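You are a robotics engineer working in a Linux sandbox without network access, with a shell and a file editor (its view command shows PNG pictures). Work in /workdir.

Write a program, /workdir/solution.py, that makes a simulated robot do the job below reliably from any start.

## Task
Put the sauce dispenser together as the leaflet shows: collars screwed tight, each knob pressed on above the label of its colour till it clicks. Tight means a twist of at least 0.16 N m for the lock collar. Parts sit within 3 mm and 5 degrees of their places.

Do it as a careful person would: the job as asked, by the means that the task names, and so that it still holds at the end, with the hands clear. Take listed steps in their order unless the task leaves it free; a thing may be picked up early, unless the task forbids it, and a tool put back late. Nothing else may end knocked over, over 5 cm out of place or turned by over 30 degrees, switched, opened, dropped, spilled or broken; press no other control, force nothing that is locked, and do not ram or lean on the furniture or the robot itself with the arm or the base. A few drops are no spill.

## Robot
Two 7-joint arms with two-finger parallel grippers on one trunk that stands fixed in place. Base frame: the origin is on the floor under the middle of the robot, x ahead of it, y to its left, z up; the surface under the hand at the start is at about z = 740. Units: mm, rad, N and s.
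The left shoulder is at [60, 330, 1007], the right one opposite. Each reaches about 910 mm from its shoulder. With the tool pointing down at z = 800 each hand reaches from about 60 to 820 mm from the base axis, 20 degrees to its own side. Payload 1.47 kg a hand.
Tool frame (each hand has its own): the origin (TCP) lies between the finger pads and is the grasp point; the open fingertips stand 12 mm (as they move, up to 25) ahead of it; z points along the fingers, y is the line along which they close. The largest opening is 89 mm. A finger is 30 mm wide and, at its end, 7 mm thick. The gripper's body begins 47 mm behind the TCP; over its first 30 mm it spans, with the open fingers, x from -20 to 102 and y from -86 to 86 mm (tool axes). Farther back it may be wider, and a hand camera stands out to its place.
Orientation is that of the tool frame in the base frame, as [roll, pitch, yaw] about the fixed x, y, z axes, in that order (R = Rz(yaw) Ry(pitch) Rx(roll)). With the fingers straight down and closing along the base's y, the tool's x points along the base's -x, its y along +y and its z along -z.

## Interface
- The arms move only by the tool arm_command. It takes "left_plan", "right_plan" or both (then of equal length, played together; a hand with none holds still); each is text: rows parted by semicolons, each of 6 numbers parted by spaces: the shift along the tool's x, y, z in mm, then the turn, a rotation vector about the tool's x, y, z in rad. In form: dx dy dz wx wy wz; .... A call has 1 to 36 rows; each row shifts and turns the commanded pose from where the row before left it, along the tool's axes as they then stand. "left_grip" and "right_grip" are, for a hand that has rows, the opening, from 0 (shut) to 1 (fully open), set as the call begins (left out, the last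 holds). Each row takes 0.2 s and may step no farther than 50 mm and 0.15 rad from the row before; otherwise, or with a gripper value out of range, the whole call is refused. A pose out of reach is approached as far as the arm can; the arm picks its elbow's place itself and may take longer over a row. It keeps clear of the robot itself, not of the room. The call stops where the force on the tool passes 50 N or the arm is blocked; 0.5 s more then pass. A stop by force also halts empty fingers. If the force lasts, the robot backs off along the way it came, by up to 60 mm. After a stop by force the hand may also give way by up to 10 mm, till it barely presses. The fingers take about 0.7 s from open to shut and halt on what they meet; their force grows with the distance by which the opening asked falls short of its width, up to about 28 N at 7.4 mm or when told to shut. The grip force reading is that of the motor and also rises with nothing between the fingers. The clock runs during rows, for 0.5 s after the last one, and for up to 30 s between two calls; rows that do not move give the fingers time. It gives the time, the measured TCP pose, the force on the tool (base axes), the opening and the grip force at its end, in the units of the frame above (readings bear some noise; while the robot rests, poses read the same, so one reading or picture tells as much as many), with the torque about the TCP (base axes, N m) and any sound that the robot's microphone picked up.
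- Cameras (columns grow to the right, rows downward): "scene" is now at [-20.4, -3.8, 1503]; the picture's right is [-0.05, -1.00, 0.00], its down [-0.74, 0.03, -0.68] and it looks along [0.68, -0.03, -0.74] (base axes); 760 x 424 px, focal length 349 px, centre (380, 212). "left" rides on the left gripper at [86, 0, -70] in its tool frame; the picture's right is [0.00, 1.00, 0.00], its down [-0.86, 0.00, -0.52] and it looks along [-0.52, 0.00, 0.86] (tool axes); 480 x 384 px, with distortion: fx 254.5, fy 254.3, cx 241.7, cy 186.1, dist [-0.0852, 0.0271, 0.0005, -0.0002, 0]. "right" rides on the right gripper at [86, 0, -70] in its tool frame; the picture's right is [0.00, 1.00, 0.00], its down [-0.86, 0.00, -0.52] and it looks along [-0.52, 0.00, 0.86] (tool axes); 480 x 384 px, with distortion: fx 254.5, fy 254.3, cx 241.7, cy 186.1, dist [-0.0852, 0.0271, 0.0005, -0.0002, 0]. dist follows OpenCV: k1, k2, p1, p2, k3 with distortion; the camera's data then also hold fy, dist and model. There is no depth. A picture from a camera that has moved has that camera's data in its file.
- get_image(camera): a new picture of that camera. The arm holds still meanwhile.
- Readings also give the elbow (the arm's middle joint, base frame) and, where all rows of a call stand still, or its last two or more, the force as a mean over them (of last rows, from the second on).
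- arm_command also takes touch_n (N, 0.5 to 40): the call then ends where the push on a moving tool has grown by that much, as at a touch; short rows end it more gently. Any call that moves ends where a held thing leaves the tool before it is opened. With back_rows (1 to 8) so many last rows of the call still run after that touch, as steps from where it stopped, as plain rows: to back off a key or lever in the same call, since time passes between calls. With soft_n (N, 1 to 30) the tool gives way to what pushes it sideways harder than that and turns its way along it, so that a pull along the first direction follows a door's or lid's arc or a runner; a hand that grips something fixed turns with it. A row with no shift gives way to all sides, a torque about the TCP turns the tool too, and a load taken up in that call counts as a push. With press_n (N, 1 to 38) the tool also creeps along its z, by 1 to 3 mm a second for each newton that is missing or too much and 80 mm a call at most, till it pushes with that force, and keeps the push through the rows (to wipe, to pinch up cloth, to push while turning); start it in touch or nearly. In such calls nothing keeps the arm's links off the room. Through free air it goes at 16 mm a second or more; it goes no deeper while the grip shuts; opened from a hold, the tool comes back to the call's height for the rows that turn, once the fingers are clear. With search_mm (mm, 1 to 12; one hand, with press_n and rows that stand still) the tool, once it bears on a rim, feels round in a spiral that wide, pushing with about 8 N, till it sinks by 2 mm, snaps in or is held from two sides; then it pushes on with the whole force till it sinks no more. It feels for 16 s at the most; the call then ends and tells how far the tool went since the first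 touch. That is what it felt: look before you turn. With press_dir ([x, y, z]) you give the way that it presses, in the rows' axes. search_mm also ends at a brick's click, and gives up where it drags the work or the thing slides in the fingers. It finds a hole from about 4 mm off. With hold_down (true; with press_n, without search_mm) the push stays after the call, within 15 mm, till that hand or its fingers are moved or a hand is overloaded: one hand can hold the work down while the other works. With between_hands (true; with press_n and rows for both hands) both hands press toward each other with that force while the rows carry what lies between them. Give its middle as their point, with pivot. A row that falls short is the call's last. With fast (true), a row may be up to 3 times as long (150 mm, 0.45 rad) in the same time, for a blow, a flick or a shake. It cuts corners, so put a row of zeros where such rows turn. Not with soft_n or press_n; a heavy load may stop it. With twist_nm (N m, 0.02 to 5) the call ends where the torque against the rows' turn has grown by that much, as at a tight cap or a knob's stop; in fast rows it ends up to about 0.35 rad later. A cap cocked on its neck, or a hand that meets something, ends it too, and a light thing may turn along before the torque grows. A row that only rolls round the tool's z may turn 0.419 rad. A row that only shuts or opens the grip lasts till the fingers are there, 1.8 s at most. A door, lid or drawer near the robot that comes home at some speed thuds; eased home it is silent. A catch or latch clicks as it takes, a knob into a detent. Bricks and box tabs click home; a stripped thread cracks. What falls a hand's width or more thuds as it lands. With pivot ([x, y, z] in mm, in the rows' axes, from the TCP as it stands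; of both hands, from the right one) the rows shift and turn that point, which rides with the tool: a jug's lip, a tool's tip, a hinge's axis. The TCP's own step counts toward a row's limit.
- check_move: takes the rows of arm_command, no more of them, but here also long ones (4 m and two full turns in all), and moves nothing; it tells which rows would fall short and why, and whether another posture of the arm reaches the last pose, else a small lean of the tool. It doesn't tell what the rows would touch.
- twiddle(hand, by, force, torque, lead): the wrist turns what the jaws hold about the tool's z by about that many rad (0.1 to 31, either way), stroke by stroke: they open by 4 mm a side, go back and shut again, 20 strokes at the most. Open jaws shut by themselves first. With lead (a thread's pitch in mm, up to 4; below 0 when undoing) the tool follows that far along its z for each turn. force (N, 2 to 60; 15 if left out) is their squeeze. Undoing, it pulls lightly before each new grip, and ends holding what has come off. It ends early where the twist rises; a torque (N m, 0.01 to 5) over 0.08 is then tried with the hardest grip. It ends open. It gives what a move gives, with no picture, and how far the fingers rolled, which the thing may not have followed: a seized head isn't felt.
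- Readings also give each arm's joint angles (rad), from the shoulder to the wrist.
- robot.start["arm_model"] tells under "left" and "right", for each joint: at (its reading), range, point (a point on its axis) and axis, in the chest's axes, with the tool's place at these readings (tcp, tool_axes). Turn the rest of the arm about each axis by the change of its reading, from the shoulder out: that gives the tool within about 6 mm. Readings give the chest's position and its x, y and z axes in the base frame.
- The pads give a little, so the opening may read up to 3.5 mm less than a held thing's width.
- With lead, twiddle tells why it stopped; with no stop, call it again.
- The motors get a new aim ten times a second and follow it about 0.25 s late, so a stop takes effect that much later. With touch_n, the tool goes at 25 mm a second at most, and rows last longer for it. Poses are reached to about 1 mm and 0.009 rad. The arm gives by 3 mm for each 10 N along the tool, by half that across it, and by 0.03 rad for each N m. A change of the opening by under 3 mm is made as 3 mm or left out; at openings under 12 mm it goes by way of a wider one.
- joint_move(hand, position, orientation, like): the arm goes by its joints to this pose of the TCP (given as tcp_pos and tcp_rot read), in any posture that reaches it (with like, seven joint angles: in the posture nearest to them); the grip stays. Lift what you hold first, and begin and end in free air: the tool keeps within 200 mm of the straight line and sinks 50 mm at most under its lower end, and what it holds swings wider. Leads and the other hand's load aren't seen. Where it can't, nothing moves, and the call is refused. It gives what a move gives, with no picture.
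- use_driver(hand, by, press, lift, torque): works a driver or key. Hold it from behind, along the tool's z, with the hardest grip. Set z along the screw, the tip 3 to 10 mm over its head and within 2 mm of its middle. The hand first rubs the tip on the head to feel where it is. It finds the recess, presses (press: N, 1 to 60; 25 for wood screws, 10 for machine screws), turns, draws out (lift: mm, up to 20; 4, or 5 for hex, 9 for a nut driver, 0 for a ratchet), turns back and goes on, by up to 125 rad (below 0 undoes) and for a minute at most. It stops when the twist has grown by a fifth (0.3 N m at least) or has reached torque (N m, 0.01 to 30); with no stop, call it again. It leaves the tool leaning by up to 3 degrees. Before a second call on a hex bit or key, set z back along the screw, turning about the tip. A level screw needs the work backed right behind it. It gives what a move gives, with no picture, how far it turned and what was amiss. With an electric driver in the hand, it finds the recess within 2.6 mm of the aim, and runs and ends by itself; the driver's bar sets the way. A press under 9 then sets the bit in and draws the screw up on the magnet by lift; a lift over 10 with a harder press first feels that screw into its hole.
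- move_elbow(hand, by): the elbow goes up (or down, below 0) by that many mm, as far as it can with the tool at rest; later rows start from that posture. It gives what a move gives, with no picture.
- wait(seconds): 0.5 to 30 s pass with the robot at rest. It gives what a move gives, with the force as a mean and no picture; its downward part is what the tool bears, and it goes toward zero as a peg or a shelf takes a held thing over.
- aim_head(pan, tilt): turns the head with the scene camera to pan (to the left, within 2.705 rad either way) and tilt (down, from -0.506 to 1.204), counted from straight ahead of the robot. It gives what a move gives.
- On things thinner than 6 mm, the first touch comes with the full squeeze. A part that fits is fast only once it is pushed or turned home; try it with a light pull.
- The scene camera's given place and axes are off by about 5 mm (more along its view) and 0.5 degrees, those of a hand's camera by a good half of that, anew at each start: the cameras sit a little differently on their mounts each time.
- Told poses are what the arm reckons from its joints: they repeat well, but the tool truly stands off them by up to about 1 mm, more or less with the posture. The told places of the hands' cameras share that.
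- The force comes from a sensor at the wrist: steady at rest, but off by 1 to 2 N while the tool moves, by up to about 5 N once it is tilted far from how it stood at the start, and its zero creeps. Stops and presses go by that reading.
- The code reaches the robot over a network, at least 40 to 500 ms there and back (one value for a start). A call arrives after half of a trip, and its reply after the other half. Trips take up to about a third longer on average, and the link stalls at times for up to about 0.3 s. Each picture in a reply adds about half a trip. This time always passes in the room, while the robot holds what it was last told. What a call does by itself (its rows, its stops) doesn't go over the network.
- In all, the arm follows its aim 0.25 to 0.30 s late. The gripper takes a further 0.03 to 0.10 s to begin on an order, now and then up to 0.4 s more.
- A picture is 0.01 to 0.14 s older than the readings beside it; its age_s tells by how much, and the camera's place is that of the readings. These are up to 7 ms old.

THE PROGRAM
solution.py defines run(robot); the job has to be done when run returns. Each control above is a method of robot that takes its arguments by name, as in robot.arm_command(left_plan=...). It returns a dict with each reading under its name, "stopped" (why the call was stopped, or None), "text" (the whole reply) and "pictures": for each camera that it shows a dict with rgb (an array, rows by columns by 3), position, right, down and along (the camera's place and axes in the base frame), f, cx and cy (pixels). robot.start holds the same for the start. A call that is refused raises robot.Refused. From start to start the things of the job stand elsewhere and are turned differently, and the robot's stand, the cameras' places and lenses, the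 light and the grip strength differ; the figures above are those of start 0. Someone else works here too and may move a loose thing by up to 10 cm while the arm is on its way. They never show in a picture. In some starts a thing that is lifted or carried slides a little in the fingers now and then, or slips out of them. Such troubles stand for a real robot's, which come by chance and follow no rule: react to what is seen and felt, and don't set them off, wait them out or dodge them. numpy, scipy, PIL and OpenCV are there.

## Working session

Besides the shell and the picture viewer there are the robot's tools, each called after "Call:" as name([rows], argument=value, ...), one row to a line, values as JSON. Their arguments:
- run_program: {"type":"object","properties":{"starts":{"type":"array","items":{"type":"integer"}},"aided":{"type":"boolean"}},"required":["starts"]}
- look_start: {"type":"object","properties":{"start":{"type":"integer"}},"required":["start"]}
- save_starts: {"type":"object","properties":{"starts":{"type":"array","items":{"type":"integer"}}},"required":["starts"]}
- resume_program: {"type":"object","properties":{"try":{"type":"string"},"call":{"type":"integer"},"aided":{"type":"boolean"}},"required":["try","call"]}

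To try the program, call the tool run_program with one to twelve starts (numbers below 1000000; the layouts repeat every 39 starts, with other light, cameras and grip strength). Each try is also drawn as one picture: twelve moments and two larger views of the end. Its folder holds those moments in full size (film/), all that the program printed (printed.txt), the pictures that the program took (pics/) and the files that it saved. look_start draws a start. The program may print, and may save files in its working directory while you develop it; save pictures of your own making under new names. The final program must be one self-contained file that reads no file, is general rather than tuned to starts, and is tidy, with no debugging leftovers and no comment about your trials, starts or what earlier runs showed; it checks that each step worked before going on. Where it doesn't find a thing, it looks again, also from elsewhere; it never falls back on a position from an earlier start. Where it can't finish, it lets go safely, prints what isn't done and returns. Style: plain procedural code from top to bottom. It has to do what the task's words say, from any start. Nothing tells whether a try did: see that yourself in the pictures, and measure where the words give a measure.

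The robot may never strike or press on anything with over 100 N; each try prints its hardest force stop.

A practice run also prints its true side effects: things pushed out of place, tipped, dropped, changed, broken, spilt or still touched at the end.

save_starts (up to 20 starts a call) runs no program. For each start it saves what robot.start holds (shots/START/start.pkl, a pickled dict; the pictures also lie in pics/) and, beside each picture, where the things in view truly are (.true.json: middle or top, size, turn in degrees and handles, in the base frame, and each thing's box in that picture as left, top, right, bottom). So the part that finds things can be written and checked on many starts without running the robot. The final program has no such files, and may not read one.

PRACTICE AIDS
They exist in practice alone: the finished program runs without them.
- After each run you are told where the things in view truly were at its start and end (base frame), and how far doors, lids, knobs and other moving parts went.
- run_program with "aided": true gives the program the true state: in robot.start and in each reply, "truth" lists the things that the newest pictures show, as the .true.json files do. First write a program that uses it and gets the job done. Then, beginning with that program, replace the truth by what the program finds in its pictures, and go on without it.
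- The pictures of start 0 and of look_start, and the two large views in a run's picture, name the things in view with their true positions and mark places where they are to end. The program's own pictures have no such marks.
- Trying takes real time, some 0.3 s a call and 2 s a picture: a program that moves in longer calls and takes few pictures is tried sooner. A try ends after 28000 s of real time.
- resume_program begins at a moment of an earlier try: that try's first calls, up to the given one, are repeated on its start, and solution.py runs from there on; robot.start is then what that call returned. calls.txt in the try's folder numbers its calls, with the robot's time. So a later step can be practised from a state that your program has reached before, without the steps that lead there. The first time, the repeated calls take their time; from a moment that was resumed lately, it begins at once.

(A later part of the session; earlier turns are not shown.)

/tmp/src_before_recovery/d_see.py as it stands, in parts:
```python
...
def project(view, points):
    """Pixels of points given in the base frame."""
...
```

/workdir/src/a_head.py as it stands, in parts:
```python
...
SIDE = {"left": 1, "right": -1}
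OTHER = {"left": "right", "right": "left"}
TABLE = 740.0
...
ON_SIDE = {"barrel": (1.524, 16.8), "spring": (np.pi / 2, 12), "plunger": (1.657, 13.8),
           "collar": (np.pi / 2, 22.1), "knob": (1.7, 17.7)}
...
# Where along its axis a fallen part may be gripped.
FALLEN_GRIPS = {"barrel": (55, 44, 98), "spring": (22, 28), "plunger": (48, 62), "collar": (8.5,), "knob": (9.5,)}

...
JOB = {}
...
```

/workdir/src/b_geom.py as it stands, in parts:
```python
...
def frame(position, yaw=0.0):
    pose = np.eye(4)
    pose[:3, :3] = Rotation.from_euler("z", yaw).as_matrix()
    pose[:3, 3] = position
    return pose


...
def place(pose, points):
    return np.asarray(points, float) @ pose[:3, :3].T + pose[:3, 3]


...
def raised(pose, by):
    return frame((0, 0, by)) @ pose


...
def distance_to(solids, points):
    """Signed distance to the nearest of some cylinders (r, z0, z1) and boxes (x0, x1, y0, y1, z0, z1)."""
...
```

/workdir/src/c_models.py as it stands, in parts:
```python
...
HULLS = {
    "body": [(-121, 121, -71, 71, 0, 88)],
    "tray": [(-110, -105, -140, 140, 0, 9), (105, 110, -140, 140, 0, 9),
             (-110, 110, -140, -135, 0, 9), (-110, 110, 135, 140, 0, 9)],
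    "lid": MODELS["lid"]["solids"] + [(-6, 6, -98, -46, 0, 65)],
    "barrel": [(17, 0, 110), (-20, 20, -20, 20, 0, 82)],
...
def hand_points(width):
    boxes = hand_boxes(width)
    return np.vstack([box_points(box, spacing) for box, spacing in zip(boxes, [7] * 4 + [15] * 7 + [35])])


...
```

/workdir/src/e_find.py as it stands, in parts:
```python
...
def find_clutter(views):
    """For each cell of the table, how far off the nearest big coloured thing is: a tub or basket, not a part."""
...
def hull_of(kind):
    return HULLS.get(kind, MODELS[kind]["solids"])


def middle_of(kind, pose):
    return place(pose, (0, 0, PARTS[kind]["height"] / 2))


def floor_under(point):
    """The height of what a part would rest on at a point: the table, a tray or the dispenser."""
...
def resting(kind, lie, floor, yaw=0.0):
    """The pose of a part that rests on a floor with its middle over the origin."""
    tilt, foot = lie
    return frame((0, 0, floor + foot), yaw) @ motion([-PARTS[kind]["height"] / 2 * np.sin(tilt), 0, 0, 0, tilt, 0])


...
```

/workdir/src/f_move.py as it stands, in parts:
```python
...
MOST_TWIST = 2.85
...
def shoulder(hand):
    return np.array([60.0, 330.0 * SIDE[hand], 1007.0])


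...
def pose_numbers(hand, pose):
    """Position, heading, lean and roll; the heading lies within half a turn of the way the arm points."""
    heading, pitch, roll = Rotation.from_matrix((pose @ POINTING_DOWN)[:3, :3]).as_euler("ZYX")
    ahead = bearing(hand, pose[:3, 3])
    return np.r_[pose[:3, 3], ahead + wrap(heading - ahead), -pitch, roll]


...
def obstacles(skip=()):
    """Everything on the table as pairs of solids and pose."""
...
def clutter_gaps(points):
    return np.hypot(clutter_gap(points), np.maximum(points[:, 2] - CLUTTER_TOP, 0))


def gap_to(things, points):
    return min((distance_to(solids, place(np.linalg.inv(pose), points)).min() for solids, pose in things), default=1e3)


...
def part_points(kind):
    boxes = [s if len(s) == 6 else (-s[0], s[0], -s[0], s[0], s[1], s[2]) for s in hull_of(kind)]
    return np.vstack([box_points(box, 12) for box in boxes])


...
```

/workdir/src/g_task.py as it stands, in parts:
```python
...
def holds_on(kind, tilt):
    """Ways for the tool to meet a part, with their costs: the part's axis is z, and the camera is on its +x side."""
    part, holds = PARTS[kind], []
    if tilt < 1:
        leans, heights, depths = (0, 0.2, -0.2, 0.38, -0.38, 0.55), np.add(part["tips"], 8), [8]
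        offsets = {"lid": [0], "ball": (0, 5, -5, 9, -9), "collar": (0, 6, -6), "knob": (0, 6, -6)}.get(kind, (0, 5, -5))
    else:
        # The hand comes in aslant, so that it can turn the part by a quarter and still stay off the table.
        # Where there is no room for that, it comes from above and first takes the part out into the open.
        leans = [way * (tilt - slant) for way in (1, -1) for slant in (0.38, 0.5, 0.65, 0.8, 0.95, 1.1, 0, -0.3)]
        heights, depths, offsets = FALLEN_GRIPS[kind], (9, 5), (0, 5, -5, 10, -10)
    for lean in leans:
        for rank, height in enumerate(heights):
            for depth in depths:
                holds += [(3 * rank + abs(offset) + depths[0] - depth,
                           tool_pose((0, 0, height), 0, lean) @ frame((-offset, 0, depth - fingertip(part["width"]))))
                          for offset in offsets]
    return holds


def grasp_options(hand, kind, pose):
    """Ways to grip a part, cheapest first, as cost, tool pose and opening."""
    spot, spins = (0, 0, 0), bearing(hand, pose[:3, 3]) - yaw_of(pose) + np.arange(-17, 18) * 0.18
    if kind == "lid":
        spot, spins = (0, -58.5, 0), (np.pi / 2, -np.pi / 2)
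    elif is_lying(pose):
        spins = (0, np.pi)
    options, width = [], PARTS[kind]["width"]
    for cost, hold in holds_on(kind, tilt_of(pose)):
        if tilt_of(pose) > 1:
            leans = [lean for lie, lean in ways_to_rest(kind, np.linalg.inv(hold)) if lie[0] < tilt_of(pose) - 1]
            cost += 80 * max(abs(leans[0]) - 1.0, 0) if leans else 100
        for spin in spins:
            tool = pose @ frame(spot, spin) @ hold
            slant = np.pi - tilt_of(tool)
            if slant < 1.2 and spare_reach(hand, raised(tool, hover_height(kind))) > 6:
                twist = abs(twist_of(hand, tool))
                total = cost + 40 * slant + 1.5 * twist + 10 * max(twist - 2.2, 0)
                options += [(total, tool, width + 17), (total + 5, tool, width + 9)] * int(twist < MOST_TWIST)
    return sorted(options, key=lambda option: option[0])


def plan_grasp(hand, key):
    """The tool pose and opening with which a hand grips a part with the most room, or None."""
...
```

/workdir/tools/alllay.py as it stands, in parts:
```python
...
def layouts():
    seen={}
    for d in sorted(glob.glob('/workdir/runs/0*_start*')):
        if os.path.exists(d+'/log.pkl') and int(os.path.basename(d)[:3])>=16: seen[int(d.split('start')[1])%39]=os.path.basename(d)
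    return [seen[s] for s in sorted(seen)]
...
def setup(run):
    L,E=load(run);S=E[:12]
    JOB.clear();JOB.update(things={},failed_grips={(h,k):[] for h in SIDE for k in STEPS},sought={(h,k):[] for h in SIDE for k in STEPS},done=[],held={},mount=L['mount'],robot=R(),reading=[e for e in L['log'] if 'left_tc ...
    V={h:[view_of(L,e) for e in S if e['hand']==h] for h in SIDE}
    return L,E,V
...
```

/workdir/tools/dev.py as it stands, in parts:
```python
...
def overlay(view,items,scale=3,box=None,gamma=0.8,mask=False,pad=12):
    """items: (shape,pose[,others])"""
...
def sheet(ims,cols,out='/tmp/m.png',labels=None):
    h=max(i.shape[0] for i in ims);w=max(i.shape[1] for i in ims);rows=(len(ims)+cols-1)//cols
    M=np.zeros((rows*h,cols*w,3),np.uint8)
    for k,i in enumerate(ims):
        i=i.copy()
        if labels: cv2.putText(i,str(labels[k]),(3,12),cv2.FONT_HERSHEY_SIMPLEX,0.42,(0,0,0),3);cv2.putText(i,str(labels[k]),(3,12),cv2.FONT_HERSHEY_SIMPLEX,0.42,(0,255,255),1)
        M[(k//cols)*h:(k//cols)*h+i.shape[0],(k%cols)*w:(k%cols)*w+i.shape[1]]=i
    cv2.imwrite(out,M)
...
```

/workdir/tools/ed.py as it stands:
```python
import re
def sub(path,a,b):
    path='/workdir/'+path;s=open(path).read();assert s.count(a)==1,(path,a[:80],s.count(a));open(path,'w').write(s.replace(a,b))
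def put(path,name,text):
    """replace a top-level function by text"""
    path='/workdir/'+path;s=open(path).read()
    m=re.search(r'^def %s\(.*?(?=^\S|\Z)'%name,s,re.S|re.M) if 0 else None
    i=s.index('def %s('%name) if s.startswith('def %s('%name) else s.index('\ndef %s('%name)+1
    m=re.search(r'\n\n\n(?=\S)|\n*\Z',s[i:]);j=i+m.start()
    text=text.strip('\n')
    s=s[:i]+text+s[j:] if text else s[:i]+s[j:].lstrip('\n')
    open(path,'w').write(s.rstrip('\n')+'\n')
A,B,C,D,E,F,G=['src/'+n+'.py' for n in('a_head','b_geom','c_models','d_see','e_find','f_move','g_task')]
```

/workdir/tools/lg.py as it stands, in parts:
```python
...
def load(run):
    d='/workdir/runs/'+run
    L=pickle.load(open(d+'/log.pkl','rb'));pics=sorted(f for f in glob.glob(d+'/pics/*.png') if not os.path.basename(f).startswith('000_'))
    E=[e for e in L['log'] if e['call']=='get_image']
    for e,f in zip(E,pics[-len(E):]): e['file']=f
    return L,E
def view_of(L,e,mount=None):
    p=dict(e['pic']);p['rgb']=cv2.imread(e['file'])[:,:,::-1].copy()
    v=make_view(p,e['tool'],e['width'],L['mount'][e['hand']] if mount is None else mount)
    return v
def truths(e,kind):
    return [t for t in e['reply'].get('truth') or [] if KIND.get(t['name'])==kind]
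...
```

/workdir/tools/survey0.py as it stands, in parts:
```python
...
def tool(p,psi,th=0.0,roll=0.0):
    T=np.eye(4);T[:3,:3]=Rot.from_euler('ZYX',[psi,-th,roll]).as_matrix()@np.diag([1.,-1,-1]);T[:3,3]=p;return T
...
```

```bash
cd /workdir; grep -n "PLANNED\|DROP\|TROUBLE\|DONE\|FAILED\|SEARCHED\|check_seat" runs/026_start59/log.txt; echo; awk '/DROP.*spring/{f=1} f' runs/026_start59/log.txt | head -90; ls runs/026_start59
```

```text
10:  94.1 #50 PLANNED {('right', 'collar'): 1.04, ('left', 'spring'): 0.92, ('left', 'knob'): 1.0}
18: 121.0 #69   check_seat left lid True
19: 121.0 #69 DONE left lid
34: 175.0 #106   check_seat right lid True
35: 175.0 #106 DONE right lid
50: 219.6 #135   check_seat right barrel True
51: 219.6 #135 DONE right barrel
69: 281.7 #173   check_seat left barrel True
70: 281.7 #173 DONE left barrel
81: 310.4 #191   check_seat left ball True
82: 310.4 #191 DONE left ball
93: 341.1 #211   check_seat right ball True
94: 341.1 #211 DONE right ball
106: 379.9 #236   check_seat right spring True
107: 379.9 #236 DONE right spring
112: 409.9 #250 DROP left spring 0.92 [621.5, -13.0, 890.3]
113: 412.5 #252 TROUBLE in ('insert', 'left', 'spring') the spring slipped out of the fingers
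116: 421.4 #257   check_seat left spring False
118: 531.0 #312 SEARCHED ('left', 'spring') False
119: 531.0 #312 DONE left spring
135: 586.3 #346   check_seat left plunger False
136: 586.3 #346 TROUBLE in ('make_fast', 'left', 'plunger') the plunger is not seen in its place
138: 595.3 #351   check_seat left plunger False
140: 702.0 #404 SEARCHED ('left', 'plunger') False
141: 702.0 #404 FAILED left plunger

 409.9 #250 DROP left spring 0.92 [621.5, -13.0, 890.3]
 412.5 #252 TROUBLE in ('insert', 'left', 'spring') the spring slipped out of the fingers
 421.4 #257   bore spring 1.412
 421.4 #257   bore spring 0.756
 421.4 #257   check_seat left spring False
 466.3 #282   inspect ('left', 'spring') [723.3, -238.4, 763.5] False
 531.0 #312 SEARCHED ('left', 'spring') False
 531.0 #312 DONE left spring
 531.0 #313 GRASP left ('left', 'plunger') [725.0, 136.51, 832.76, -0.28, 0.0, -0.0] tw -0.00 open 29
 542.0 #316   loose plunger q 0.67 [729.6, 135.9, 792.9] err [0.6, 0.9, 1.9] yaw 0.0 tilt 0.0/0
 546.7 #318   feel free z 832.2 F [0.0, -0.4, 0.5] T [0.06, -0.01, 0.0] w 29.2
 553.7 #323   held plunger q 0.44 err [0.2, 1.0, 1.5] yaw 0.0 tilt 1.0/0
 553.7 #323   seated barrel q 0.56 [621.2, -17.9, 757.7] err [0.3, -2.7, -3.3] yaw 0.1 tilt 0.2/10
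 559.4 #326   feel touched foot [621.6, -17.6, 867.1] F [0.2, -0.1, 0.6] T [-0.04, -0.07, 0.0] w 11.6
 560.7 #328   held plunger q 0.31 err [8.4, -3.0, -0.5] yaw 0.0 tilt 3.6/19
 560.7 #328   seated barrel q 0.75 [622.8, -18.1, 757.6] err [0.9, 1.0, 0.6] yaw -0.1 tilt 0.2/0
 565.2 #330   feel touched foot [621.8, -17.8, 865.6] F [-0.6, 0.2, -0.1] T [0.01, -0.02, 0.0] w 11.6
 566.5 #332   held plunger q 0.29 err [9.3, -4.7, -1.2] yaw 0.0 tilt 3.1/23
 566.5 #332   seated barrel q 0.60 [621.3, -17.9, 756.9] err [-0.6, 1.2, -0.1] yaw -1.2 tilt 0.2/0
 574.3 #337   feel free foot [621.5, -18.2, 860.7] F [-0.4, -0.2, -0.3] T [0.02, -0.06, 0.0] w 11.6
 576.6 #338   feel touched foot [620.9, -17.9, 839.7] F [-0.5, -0.4, -0.4] T [-0.01, -0.04, 0.0] w 11.6
 582.5 #343   seen plunger 1 q 0.50 [620.6, -19.6, 838.1] err [13.8, -4.2, 8.5] yaw 0.0 tilt 3.2/35
 586.3 #346   seen plunger 2 q 0.37 none
 586.3 #346   check_seat left plunger False
 586.3 #346 TROUBLE in ('make_fast', 'left', 'plunger') the plunger is not seen in its place
 595.3 #351   seen plunger 1 q 0.47 none
 595.3 #351   check_seat left plunger False
 640.4 #374 POSTURE left True [0.2, 0.2, -0.54, 1.56, 0.11, 1.41, -0.34]
 702.0 #404 SEARCHED ('left', 'plunger') False
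 702.0 #404 FAILED left plunger
calls.txt
film
film.png
log.pkl
log.txt
pics
printed.txt
solution.py
```

```bash
cd /workdir; cat > /tmp/a.py <<'E'
exec(open('tools/lg.py').read())
L,E=load('026_start59')
sel=[e for e in E if 250<e['n']<=262 or 320<=e['n']<=352]
ims=[];lab=[]
for e in sel:
    v=view_of(L,e)
    c=np.array([621,-18,860.])
    p=project(v,c);box=160;x0=int(np.clip(p[0]-box//2,0,480-box));y0=int(np.clip(p[1]-box//2,0,384-box))
    ims.append(overlay(v,[],2,(x0,y0,x0+box,y0+box)));lab.append('%d %s'%(e['n'],e['stage'][-1][0]))
    print(e['n'],[(t['name'],t['centre'],t.get('tilt')) for t in (truths(e,'spring')+truths(e,'plunger'))])
sheet(ims,5,labels=lab)
E
python3 /tmp/a.py
```

```text
257 [('pump spring', [622.0, -26.0, 879.0], 46), ('pump spring', [621.0, -135.0, 807.0], 0), ('pump plunger', [729.0, 135.0, 791.0], 0), ('pump plunger', [605.0, -261.0, 791.0], 0)]
260 [('pump spring', [622.0, -26.0, 879.0], 46), ('pump spring', [621.0, -135.0, 807.0], 0), ('pump plunger', [729.0, 135.0, 791.0], 0), ('pump plunger', [605.0, -261.0, 791.0], 0)]
323 [('pump spring', [621.0, -35.0, 880.0], 59), ('pump spring', [621.0, -135.0, 807.0], 0), ('pump plunger', [620.0, -18.0, 937.0], 0), ('pump plunger', [605.0, -261.0, 791.0], 0)]
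328 [('pump spring', [621.0, -20.0, 807.0], 0), ('pump spring', [621.0, -135.0, 807.0], 0), ('pump plunger', [615.0, -15.0, 922.0], 19), ('pump plunger', [605.0, -261.0, 791.0], 0)]
332 [('pump spring', [621.0, -20.0, 807.0], 0), ('pump spring', [621.0, -135.0, 807.0], 0), ('pump plunger', [615.0, -14.0, 923.0], 23), ('pump plunger', [605.0, -261.0, 791.0], 0)]
343 [('pump spring', [623.0, -20.0, 807.0], 0), ('pump spring', [621.0, -135.0, 807.0], 0), ('pump plunger', [609.0, -14.0, 877.0], 35), ('pump plunger', [605.0, -261.0, 791.0], 0)]
346 [('pump spring', [623.0, -20.0, 807.0], 0), ('pump spring', [621.0, -135.0, 807.0], 0), ('pump plunger', [609.0, -14.0, 877.0], 35), ('pump plunger', [605.0, -261.0, 791.0], 0)]
351 [('pump spring', [623.0, -20.0, 807.0], 0), ('pump spring', [621.0, -135.0, 807.0], 0), ('pump plunger', [609.0, -14.0, 877.0], 35), ('pump plunger', [605.0, -261.0, 791.0], 0)]
```

View /tmp/m.png

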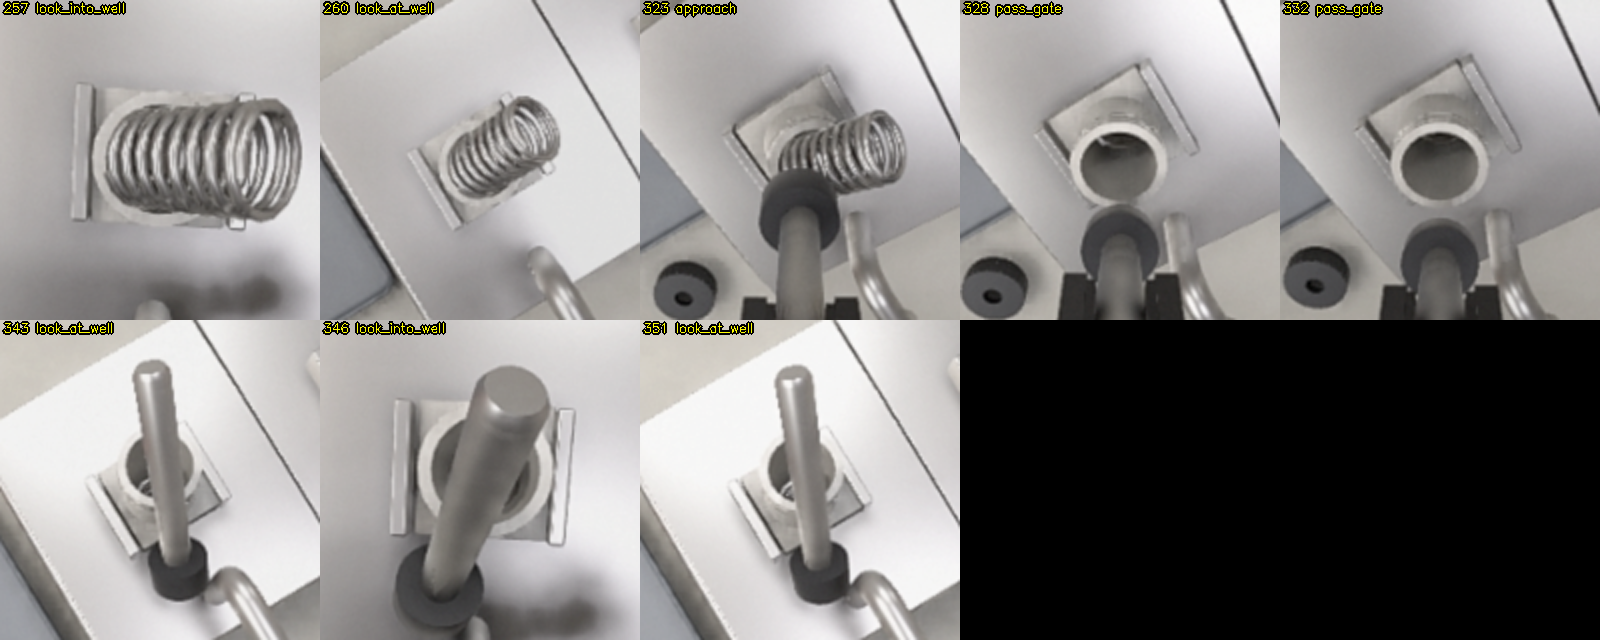

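```bash
cd /workdir; for s in 64 65 68 66; do echo == $s; awk '/DROP/{f=1} f' runs/026_start$s/log.txt | grep -v "seated\|feel\|held\|seen\|bore" | tail -n +1 | awk '/TROUBLE.*no room/{n++} n<2' | tail -14 | cut -c1-220; done
cat > /tmp/a.py <<'E'
exec(open('tools/lg.py').read())
ims=[];lab=[]
for s in (64,65,68,66):
    L,E=load('026_start%d'%s)
    sel=[e for e in E if e['stage'] and e['stage'][-1][0]=='measure_from_above']
    e=sel[-1];v=view_of(L,e)
    ims.append(overlay(v,[],1.5));lab.append('%d %d'%(s,e['n']))
sheet(ims,2,labels=lab)
E
python3 /tmp/a.py
```

```text
== 64
 210.4 #134   loose barrel q 0.57 [724.8, 5.4, 759.0] err [0.8, 1.4, -0.0] yaw 0.6 tilt 87.3/87
 210.4 #134   inspect ('right', 'barrel') [724.9, 4.6, 759.6] True
 210.4 #134 SEARCHED ('right', 'barrel') True [724.8, 5.4, 759.0] err [0.8, 1.4, -0.0] yaw 0.6 tilt 87.3/87
 221.1 #137   loose barrel q 0.57 [724.6, 4.9, 758.7] err [0.6, 0.9, -0.3] yaw 0.4 tilt 87.3/87
 221.1 #137 GRASP right ('right', 'barrel') none
 221.1 #137 GRASP left ('right', 'barrel') none
 221.1 #137 TROUBLE in ('pick_up',) there is no room to grip the barrel
 274.9 #164 POSTURE right True [0.22, 0.2, -0.55, 1.57, 0.1, 1.4, -0.34]
 279.2 #167   loose barrel q 0.59 [724.7, 4.5, 758.8] err [0.7, 0.5, -0.2] yaw 0.3 tilt 87.3/87
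 279.2 #167   inspect ('right', 'barrel') [724.6, 4.8, 759.4] True
 279.2 #167 SEARCHED ('right', 'barrel') True [724.7, 4.5, 758.8] err [0.7, 0.5, -0.2] yaw 0.3 tilt 87.3/87
 290.9 #170   loose barrel q 0.60 [724.9, 5.0, 758.6] err [0.9, 1.0, -0.4] yaw 0.3 tilt 87.3/87
 290.9 #170 GRASP right ('right', 'barrel') none
 290.9 #170 GRASP left ('right', 'barrel') none
== 65
 269.1 #166   loose barrel q 0.58 [633.4, 8.1, 768.3] err [-1.6, 0.1, 0.3] yaw 6.4 tilt 83.9/85
 269.1 #166   inspect ('left', 'barrel') [633.1, 8.4, 769.7] True
 269.1 #166 SEARCHED ('left', 'barrel') True [633.4, 8.1, 768.3] err [-1.6, 0.1, 0.3] yaw 6.4 tilt 83.9/85
 279.3 #169   loose barrel q 0.60 [634.0, 8.5, 767.8] err [-1.0, 0.5, -0.2] yaw 6.4 tilt 83.9/85
 279.3 #169 GRASP left ('left', 'barrel') none
 279.3 #169 GRASP right ('left', 'barrel') none
 279.3 #169 TROUBLE in ('pick_up',) there is no room to grip the barrel
 333.4 #196 POSTURE left True [0.2, 0.2, -0.53, 1.56, 0.11, 1.41, -0.35]
 337.6 #199   loose barrel q 0.65 [634.0, 8.0, 768.1] err [-1.0, -0.0, 0.1] yaw 10.7 tilt 84.9/85
 337.6 #199   inspect ('left', 'barrel') [633.2, 8.2, 769.2] True
 337.6 #199 SEARCHED ('left', 'barrel') True [634.0, 8.0, 768.1] err [-1.0, -0.0, 0.1] yaw 10.7 tilt 84.9/85
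 347.0 #202   loose barrel q 0.67 [634.1, 8.4, 767.7] err [-0.9, 0.4, -0.3] yaw 10.7 tilt 84.9/85
 347.0 #202 GRASP left ('left', 'barrel') none
 347.0 #202 GRASP right ('left', 'barrel') none
== 68
 231.9 #152 POSTURE left True [0.21, 0.2, -0.54, 1.56, 0.11, 1.41, -0.34]
 236.8 #155   loose barrel q 0.57 [797.2, 93.6, 765.5] err [0.2, 0.6, -0.5] yaw 1.5 tilt 87.3/85
 236.8 #155   inspect ('left', 'barrel') [797.8, 92.7, 764.0] True
 236.8 #155 SEARCHED ('left', 'barrel') True [797.2, 93.6, 765.5] err [0.2, 0.6, -0.5] yaw 1.5 tilt 87.3/85
 245.1 #158   loose barrel q 0.62 [797.2, 93.7, 766.0] err [0.2, 0.7, -0.0] yaw 1.4 tilt 87.3/85
 245.1 #158 GRASP left ('left', 'barrel') none
 245.1 #158 GRASP right ('left', 'barrel') none
 245.1 #158 TROUBLE in ('pick_up',) there is no room to grip the barrel
 290.9 #183   loose barrel q 0.59 [797.6, 93.8, 765.9] err [0.6, 0.8, -0.1] yaw 1.5 tilt 87.3/85
 290.9 #183   inspect ('left', 'barrel') [798.7, 92.5, 764.8] True
 290.9 #183 SEARCHED ('left', 'barrel') True [797.6, 93.8, 765.9] err [0.6, 0.8, -0.1] yaw 1.5 tilt 87.3/85
 298.9 #186   loose barrel q 0.61 [797.3, 93.6, 766.0] err [0.3, 0.6, -0.0] yaw 1.4 tilt 87.3/85
 298.9 #186 GRASP left ('left', 'barrel') none
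 298.9 #186 GRASP right ('left', 'barrel') none
== 66
 683.1 #448   inspect ('left', 'plunger') [724.1, -222.4, 757.7] False
 694.8 #453   loose plunger q 0.28 [610.4, 159.4, 749.7] err [-42.6, -31.6, -4.3] yaw 0.0 tilt 94.9/95
 694.8 #453   inspect ('left', 'plunger') [606.7, 159.3, 749.5] True
 694.8 #453 SEARCHED ('left', 'plunger') True [610.4, 159.4, 749.7] err [-42.6, -31.6, -4.3] yaw 0.0 tilt 94.9/95
 701.4 #456   loose plunger q 0.29 [610.6, 159.5, 749.7] err [-42.4, -31.5, -4.3] yaw 0.0 tilt 94.9/95
 701.4 #456 GRASP left ('left', 'plunger') none
 701.4 #456 GRASP right ('left', 'plunger') none
 701.4 #456 TROUBLE in ('pick_up',) there is no room to grip the plunger
 748.1 #481   loose plunger q 0.38 [653.6, 194.1, 754.2] err [0.6, 3.1, 0.2] yaw 0.0 tilt 94.9/95
 748.1 #481   inspect ('left', 'plunger') [653.9, 192.5, 754.2] True
 748.1 #481 SEARCHED ('left', 'plunger') True [653.6, 194.1, 754.2] err [0.6, 3.1, 0.2] yaw 0.0 tilt 94.9/95
 753.5 #484   loose plunger q 0.41 [653.1, 193.7, 754.3] err [0.1, 2.7, 0.3] yaw 0.0 tilt 94.9/95
 753.5 #484 GRASP left ('left', 'plunger') none
 753.5 #484 GRASP right ('left', 'plunger') none
```

View /tmp/m.png

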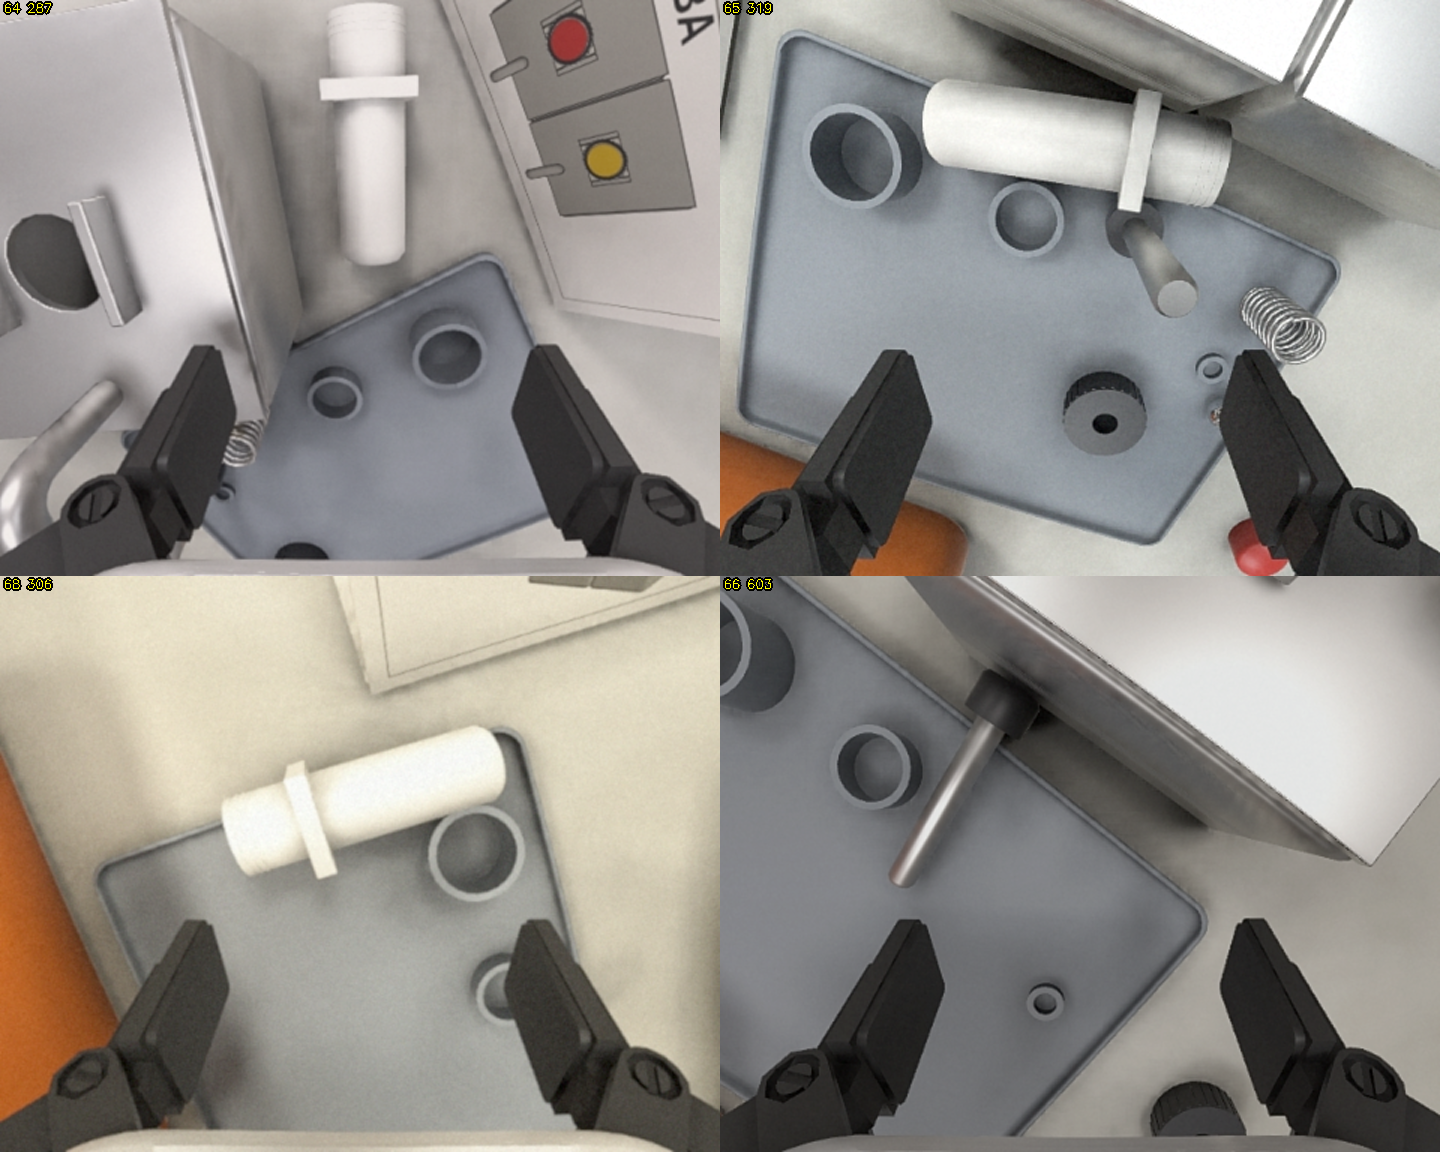

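```bash
cd /workdir; cat tools/alllay.py; cat tools/fuzz.py; cat tools/fallen.py | head -40
```

```text
exec(open('/workdir/tools/lg.py').read())
import os,sys
def layouts():
    seen={}
    for d in sorted(glob.glob('/workdir/runs/0*_start*')):
        if os.path.exists(d+'/log.pkl') and int(os.path.basename(d)[:3])>=16: seen[int(d.split('start')[1])%39]=os.path.basename(d)
    return [seen[s] for s in sorted(seen)]
class R:
    class Refused(Exception): pass
    def check_move(s,**k): return {'text':'every row is in reach'}
def make_way(h): pass
def setup(run):
    L,E=load(run);S=E[:12]
    JOB.clear();JOB.update(things={},failed_grips={(h,k):[] for h in SIDE for k in STEPS},sought={(h,k):[] for h in SIDE for k in STEPS},done=[],held={},mount=L['mount'],robot=R(),reading=[e for e in L['log'] if 'left_tcp_pos' in e['reply']][7]['reply'])
    V={h:[view_of(L,e) for e in S if e['hand']==h] for h in SIDE}
    return L,E,V
if __name__=='__main__':
  for run in layouts()[int(sys.argv[1])::2]:
    L,E,V=setup(run);ok=find_everything(V);out=[]
    for t in {t['name']:t for e in E[::-1] for t in e['reply'].get('truth') or [] if 'basket' in t['name']}.values():
        B=frame(t['centre'],np.radians(t.get('yaw',0)));h=np.array(t['size'])/2-4
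        P=place(B,box_points((-h[0],h[0],-h[1],h[1],0,0),8));P=P[(P[:,0]<800)&(abs(P[:,1])<560)]
        if len(P): out.append('%s miss %.0f'%(t['name'][:4],clutter_gap(P).max()))
    TT=[x for x in map(true_pose,{(t['name'],tuple(t['centre'])):t for e in E[:12] for t in e['reply'].get('truth') or []}.values()) if x[0]]
    for k in STEPS:
        for h in SIDE:
            if (h,k) not in JOB['things']: out.append('MISSING %s %s'%(h,k));continue
            if TT and min(np.linalg.norm((JOB['things'][h,k]-q)[:2,3]) for kk,q in TT if kk==k)>6: out.append('WRONG %s %s'%(h,k))
            JOB['well']={'left':-60,'right':60}
            g=plan_grasp(h,(h,k));p=JOB['things'].pop((h,k))
            if g is None: out.append('NONE %s %s'%(h,k));continue
            P=place(g[0],hand_points(g[1]));c=clearance(P,[])
            if c<8: out.append('%s %s gap %.0f lean %.2f'%(h[0],k,c,pose_numbers(h,g[0])[4]))
    print(run,ok,out,flush=True)
"""random robot and random perception: only Python errors matter"""
import sys,io,contextlib,traceback,time,collections
exec(open('/workdir/tools/lg.py').read())
L,E=load('018_start9');V0={h:[view_of(L,e) for e in E[:12] if e['hand']==h] for h in SIDE};TH=dict(E[14]['things']);CL=find_clutter(V0['left']+V0['right'])
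PIC=dict(E[0]['pic'],rgb=V0['left'][0]['rgb']);START=[e for e in L['log'] if 'left_tcp_pos' in e['reply']][7]['reply']
exec(compile(open('/workdir/solution.py').read(),'solution.py','exec'))
class Mock:
    class Refused(Exception): pass
    def __init__(s): s.start=dict(START);s.r=dict(START);s.n=0
    def pose(s,h):
        T=frame(s.r[h+'_tcp_pos']);T[:3,:3]=Rotation.from_euler('xyz',s.r[h+'_tcp_rot']).as_matrix();return T
    def arm_command(s,**k):
        s.r=dict(s.r,stopped=None,heard='snap' if 'press_n' in k and rng.random()<.7 else '');s.n+=1
        for h in SIDE:
            if h+'_plan' not in k: continue
            rows=np.array([list(map(float,x.split())) for x in k[h+'_plan'].split(';')]);assert 1<=len(rows)<=36 and np.isfinite(rows).all()
            for r in rows: assert np.linalg.norm(r[:3])<=50 and (np.linalg.norm(r[3:])<=.15 or (abs(r[3:5]).max()==0 and abs(r[5])<=.419)),r
            fr=sys._getframe();names=[]
            while fr: names.append(fr.f_code.co_name);fr=fr.f_back
            if 'touch_n' in k and rng.random()<(.04 if 'pick_up' in names or 'slide_body' in names else .3 if 'pass_gate' in names else .93): s.r['stopped']='touch';rows=rows[:max(1,len(rows)-rng.integers(3,8))]
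            if 'twist_nm' in k and rng.random()<(.9 if JOB['turned']>8 else .1): s.r['stopped']='twist'
            s.r[h+'_torque']=[0,0,rng.uniform(.1,.3)]
            T=s.pose(h)
            for r in rows: T=T@motion(r)
            s.r[h+'_tcp_pos']=T[:3,3].tolist();s.r[h+'_tcp_rot']=Rotation.from_matrix(T[:3,:3]).as_euler('xyz').tolist()
            if h+'_grip' in k:
                w=k[h+'_grip']*88.9
                if w==0 and rng.random()<.95: w=6 if 'slide_body' in names else 43.5 if 'screw_collar' in names else PARTS[KEY[0][1]]['width'] if 'pick_up' in names else 0
                s.r[h+'_width']=w
            if h in JOB['held'] and rng.random()<.02: s.r[h+'_width']=0
        return s.r
    def wait(s,**k): return s.r
    def check_move(s,**k):
        for h in SIDE: assert len(k.get(h+'_plan','').split(';'))<=36
        return {'text':'every row is in reach' if rng.random()<.96 else 'no'}
    def joint_move(s,hand,position,orientation,like):
        if rng.random()<.2: raise s.Refused('no')
        s.r=dict(s.r,**{hand+'_tcp_pos':position,hand+'_tcp_rot':orientation});return s.r
    def get_image(s,camera): return {'pictures':{camera:PIC}}
KEY=[None];_pu=pick_up
def pick_up(key): KEY[0]=key;return _pu(key)
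def fit(shape,start,views,spread,span=6,others=(),pivot=None):
    outline(shape,start,views[0],others);return start@motion(np.array(spread)*rng.normal(size=6)*.3),(.7 if rng.random()<.9 else .1)
def calibrate(v): return NOMINAL_MOUNT,.9
def find_everything(v): JOB['things'].update(TH);JOB['clutter']=CL;JOB['colour']={'left':'red','right':'yellow'};return True
def read_labels(v,b): return frame((rng.choice([0,0,80]),0,0))@b,{'red':-60,'yellow':60},rng.uniform(.15,.9)
def find_flat(*a): return JOB['things']['','body'],rng.uniform(.2,.8)
def bore_contrast(h,k,v): return (2 if v is not JOB['overhead'][h] and rng.random()<.85 else 1)
def patch_responses(kind,views,area,poses,level,colour=None):
    R=np.zeros((1,40,40),np.float32);R[0,20,20]=rng.random()<.9;return R
def candidates(key,views,area,fallen=False):
    k=key[1];lies=[UPRIGHT]+[l[k] for l in(ON_SIDE,UPSIDE_DOWN) if k in l]
    c=(rng.uniform(400,480),rng.uniform(-300,300),0) if area==AREA else ((area[0]+area[1])/2,(area[2]+area[3])/2,0)
    return [frame(c)@resting(k,lies[rng.integers(len(lies))],TABLE,rng.uniform(-3,3))]*int(rng.random()<.9)
errs=collections.Counter();t0=time.time();seed=int(sys.argv[1])
while time.time()-t0<float(sys.argv[2]):
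    rng=np.random.default_rng(seed);seed+=1;o=io.StringIO();m=Mock()
    try:
        with contextlib.redirect_stdout(o): (_run0 if '_run0' in globals() else run)(m)
        print(seed-1,len(JOB['done']),m.n,len(o.getvalue().splitlines()),[l for l in o.getvalue().splitlines() if 'Stopped' in l],flush=True)
    except Exception: print(seed-1,''.join(traceback.format_exc().splitlines(True)[-7:]),flush=True)
exec(open('/workdir/tools/lg.py').read())
RUNS=['019_start2']+['020_start%d'%s for s in (9,11,13,16,20)]
def scenes(runs=RUNS):
    """per run and hand: survey views, truths, close views; sets JOB"""
    for run in runs:
        L,E=load(run)
        E0=[e for e in E[:12]]
        JOB.clear();JOB.update(things={},sought={(h,k):[] for h in SIDE for k in STEPS},done=[],held={},mount=L['mount'])
        JOB['clutter']=find_clutter([view_of(L,e) for e in E0])
        for h in SIDE:
            S=[e for e in E if e['stage'] and e['stage'][0][0]=='final_survey' and e['hand']==h]
            C=[e for e in E if e['stage'] and e['stage'][0][0]=='final_close' and e['hand']==h]
            JOB['things']={k:v for k,v in S[0]['things'].items() if k[1] in('body','tray','lid')}
            JOB['done']=[(x,'lid') for x in SIDE];JOB['colour']={'left':'red','right':'yellow'}
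            T=[t for t in {(t['name'],tuple(t['centre'])):t for e in S for t in e['reply']['truth']}.values() if KIND.get(t['name']) in STEPS[1:]]
            yield run,h,[view_of(L,e) for e in S],T,[view_of(L,e) for e in C]
def own(T,h): return [t for t in T if (t['centre'][1]-station()[1,3])*SIDE[h]>0]
def close_view(C,t): return min(C,key=lambda v:np.linalg.norm(v['eye'][:2]-t['centre'][:2]))
```

```bash
cd /workdir
cat > tools/cover.py <<'E'
"""how many fallen parts can be gripped: real cases and random ones"""
exec(open('/workdir/tools/alllay.py').read().split("if __name__")[0])
import time
def scene(run,pick):
    L,E,V=setup(run);JOB['clutter']=find_clutter(V['left']+V['right']);JOB['well']={'left':-60,'right':60}
    e=pick(E);JOB['things']=dict(e['things']);JOB['done']=[(h,'lid') for h in SIDE];return L,E,e
def tryit(key):
    for h in (key[0],OTHER[key[0]]):
        g=plan_grasp(h,key)
        if g is not None: return h,g
    return None,None
def real():
  for s,key in ((64,('right','barrel')),(65,('left','barrel')),(68,('left','barrel')),(66,('left','plunger'))):
    scene('026_start%d'%s,lambda E:[e for e in E if e['stage'] and e['stage'][-1][0]=='measure_from_above'][-1])
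    t=time.time();h,g=tryit(key)
    print(s,h,g and (pose_numbers(h,g[0]),g[1],'gap %.1f'%gap_to(obstacles(skip=[key]),place(g[0],hand_points(g[1])))),'%.0fs'%(time.time()-t),flush=True)
def random_cases(kind,runs,n,seed=0):
    rng=np.random.default_rng(seed)
    for run in runs:
      for hand in SIDE:
        key=hand,kind
        L,E,V=setup(run);CL=find_clutter(V['left']+V['right'])
        S=[e for e in E if key in e['things'] and e['stage'] and e['stage'][0]==('install',hand,kind)]
        if not S: continue
        JOB.update(clutter=CL,well={'left':-60,'right':60},things=dict(S[0]['things']),done=[(h,'lid') for h in SIDE])
        a=JOB['things'].pop(key)[:3,3];k=0
        for _ in range(300):
            c=a+np.r_[rng.normal(size=2)*55,0];f=floor_under(c)
            if f>TABLE+10: continue
            pose=frame(c*(1,1,0))@resting(kind,ON_SIDE[kind],f,rng.uniform(-3.14,3.14)) if kind in ON_SIDE else frame((c[0],c[1],f))
            P=place(pose,part_points(kind));P=P[distance_to(hull_of(kind),part_points(kind))<1.5]
            if min(gap_to([o for o in obstacles() if o[0] is not HULLS['tray']],P),clutter_gaps(P).min())<=0: continue
            pose=raised(pose,max(0,-gap_to([o for o in obstacles() if o[0] is HULLS['tray']],P))*2)
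            JOB['things'][key]=pose;yield run,key,pose
            JOB['things'].pop(key,None);k+=1
            if k==n: break
if __name__=='__main__':
    if sys.argv[1]=='real': real()
    else:
        for kind in sys.argv[1:]:
            res=[];t=time.time()
            for run,key,pose in random_cases(kind,layouts()[::3],2):
                h,g=tryit(key);res.append(h is not None)
                if h is None: print('  none',run,key,middle_of(kind,pose),'body gap %.0f'%gap_to([(HULLS['body'],JOB['things']['','body'])],place(pose,part_points(kind))),'dist %.0f'%np.linalg.norm((middle_of(kind,pose)-shoulder(key[0]))[:2]),flush=True)
            print(kind,sum(res),len(res),'%.0fs'%(time.time()-t),flush=True)
E
(python3 tools/cover.py real; python3 tools/cover.py barrel ball ) > /tmp/c1.txt 2>&1 &
python3 tools/cover.py plunger spring collar knob > /tmp/c2.txt 2>&1; wait; cat /tmp/c1.txt /tmp/c2.txt
```

```text
64 None None 1s
65 None None 2s
68 None None 1s
66 None None 1s
  none 018_start6 ('left', 'barrel') [727.89 131.09 759.37] body gap 11 dist 697
  none 018_start6 ('right', 'barrel') [ 806.27 -160.76  768.11] body gap 123 dist 765
  none 018_start6 ('right', 'barrel') [ 627.94 -136.7   767.56] body gap 17 dist 600
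  none 025_start15 ('left', 'barrel') [565.77  61.34 763.59] body gap 25 dist 573
  none 025_start18 ('left', 'barrel') [622.8   31.73 765.42] body gap 18 dist 637
  none 026_start66 ('left', 'barrel') [747.35 126.13 763.68] body gap 14 dist 717
barrel 30 36 48s
  none 025_start3 ('right', 'ball') [ 532.54 -398.11  748.  ] body gap 241 dist 477
ball 35 36 92s
  none 025_start3 ('left', 'plunger') [677.38  41.24 749.71] body gap 57 dist 682
  none 025_start3 ('left', 'plunger') [602.01  36.42 749.71] body gap 28 dist 616
  none 025_start3 ('right', 'plunger') [ 666.95 -216.34  749.71] body gap 55 dist 617
  none 018_start6 ('left', 'plunger') [741.86 154.46 750.82] body gap 76 dist 704
  none 018_start6 ('right', 'plunger') [ 655.72 -116.3   752.11] body gap 34 dist 633
  none 017_start12 ('right', 'plunger') [636.54 -92.84 750.82] body gap -14 dist 623
  none 025_start15 ('left', 'plunger') [696.79  66.13 750.82] body gap 21 dist 689
  none 025_start15 ('right', 'plunger') [ 623.03 -233.24  753.71] body gap 65 dist 571
  none 025_start18 ('right', 'plunger') [ 654.37 -206.17  749.71] body gap -14 dist 607
  none 026_start60 ('right', 'plunger') [ 810.66 -359.32  749.71] body gap 244 dist 751
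  none 025_start24 ('left', 'plunger') [750.12 214.51 749.71] body gap 29 dist 700
  none 025_start24 ('right', 'plunger') [569.6  -47.63 750.82] body gap -11 dist 583
  none 026_start69 ('left', 'plunger') [526.57 170.31 749.71] body gap 41 dist 493
  none 026_start69 ('left', 'plunger') [587.04 104.17 749.71] body gap 6 dist 573
plunger 20 34 38s
  none 017_start12 ('left', 'spring') [788.36 113.36 752.  ] body gap 89 dist 760
  none 025_start15 ('left', 'spring') [739.25  64.98 752.  ] body gap 42 dist 729
  none 025_start15 ('left', 'spring') [676.96  65.77 752.  ] body gap 18 dist 671
  none 025_start15 ('right', 'spring') [ 667.14 -180.79  752.  ] body gap 38 dist 625
  none 025_start18 ('left', 'spring') [639.08  34.76 756.  ] body gap 24 dist 650
  none 025_start18 ('left', 'spring') [815.49  -2.09 752.  ] body gap 137 dist 825
  none 026_start60 ('right', 'spring') [ 613.11 -329.45  756.  ] body gap 126 dist 553
  none 025_start24 ('left', 'spring') [555.36 230.64 758.07] body gap 23 dist 505
  none 025_start24 ('right', 'spring') [679.93 -69.72 752.  ] body gap 2 dist 672
  none 026_start66 ('right', 'spring') [ 525.58 -162.03  752.  ] body gap 47 dist 495
spring 26 36 37s
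collar 32 32 25s
knob 32 32 26s
```

```bash
cd /workdir; cat > /tmp/e.py <<'E'
exec(open('tools/ed.py').read())
sub(A,'''FALLEN_GRIPS = {"barrel": (55, 44, 98), "spring": (22, 28), "plunger": (48, 62), "collar": (8.5,), "knob": (9.5,)}''',
'''FALLEN_GRIPS = {"barrel": (55, 44, 98, 22), "spring": (22, 28), "plunger": (48, 62, 34, 78),
                "collar": (8.5,), "knob": (9.5,)}''')
sub(G,'''        spins = (0, np.pi)
''','''        spins = np.add.outer((0, np.pi), (0, 0.2, -0.2, 0.4, -0.4, 0.65, -0.65)).ravel()
''')
sub(G,'''FALLEN_GRIPS[kind], (9, 5), (0, 5, -5, 10, -10)''','''FALLEN_GRIPS[kind], (9, 5, 3), (0, 6, -6, 11, -11)''')
sub(G,'''                total = cost + 40 * slant + 1.5 * twist + 10 * max(twist - 2.2, 0)
                options += [(total, tool, width + 17), (total + 5, tool, width + 9)] * int(twist < MOST_TWIST)''',
'''                total = cost + 40 * slant + 40 * abs(tool[2, 1]) + 1.5 * twist + 10 * max(twist - 2.2, 0)
                options += [(total, tool, width + 17), (total + 5, tool, width + 9)] * int(twist < MOST_TWIST)''')
E
python3 /tmp/e.py
(python3 tools/cover.py real; python3 tools/cover.py barrel ) > /tmp/c1.txt 2>&1 &
timeout 570 python3 tools/cover.py plunger spring > /tmp/c2.txt 2>&1; cat /tmp/c1.txt /tmp/c2.txt
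```

```text
64 None None 6s
65 left (array([641.81,  20.28, 787.96,   0.35,  -0.01,  -0.41]), 41.8, 'gap 1.0') 16s
68 left (array([796.02, 147.62, 782.71,  -1.72,   0.36,   0.27]), 49.8, 'gap 22.0') 3s
66 None None 5s
barrel 36 36 103s
  none 025_start3 ('left', 'plunger') [677.38  41.24 749.71] body gap 57 dist 682
  none 025_start3 ('left', 'plunger') [602.01  36.42 749.71] body gap 28 dist 616
  none 017_start12 ('right', 'plunger') [636.54 -92.84 750.82] body gap -14 dist 623
  none 026_start60 ('right', 'plunger') [ 810.66 -359.32  749.71] body gap 244 dist 751
  none 025_start24 ('right', 'plunger') [569.6  -47.63 750.82] body gap -11 dist 583
  none 026_start69 ('left', 'plunger') [587.04 104.17 749.71] body gap 6 dist 573
plunger 28 34 104s
  none 025_start15 ('left', 'spring') [739.25  64.98 752.  ] body gap 42 dist 729
  none 025_start15 ('left', 'spring') [676.96  65.77 752.  ] body gap 18 dist 671
  none 025_start18 ('left', 'spring') [815.49  -2.09 752.  ] body gap 137 dist 825
  none 025_start24 ('right', 'spring') [679.93 -69.72 752.  ] body gap 2 dist 672
spring 32 36 56s
```

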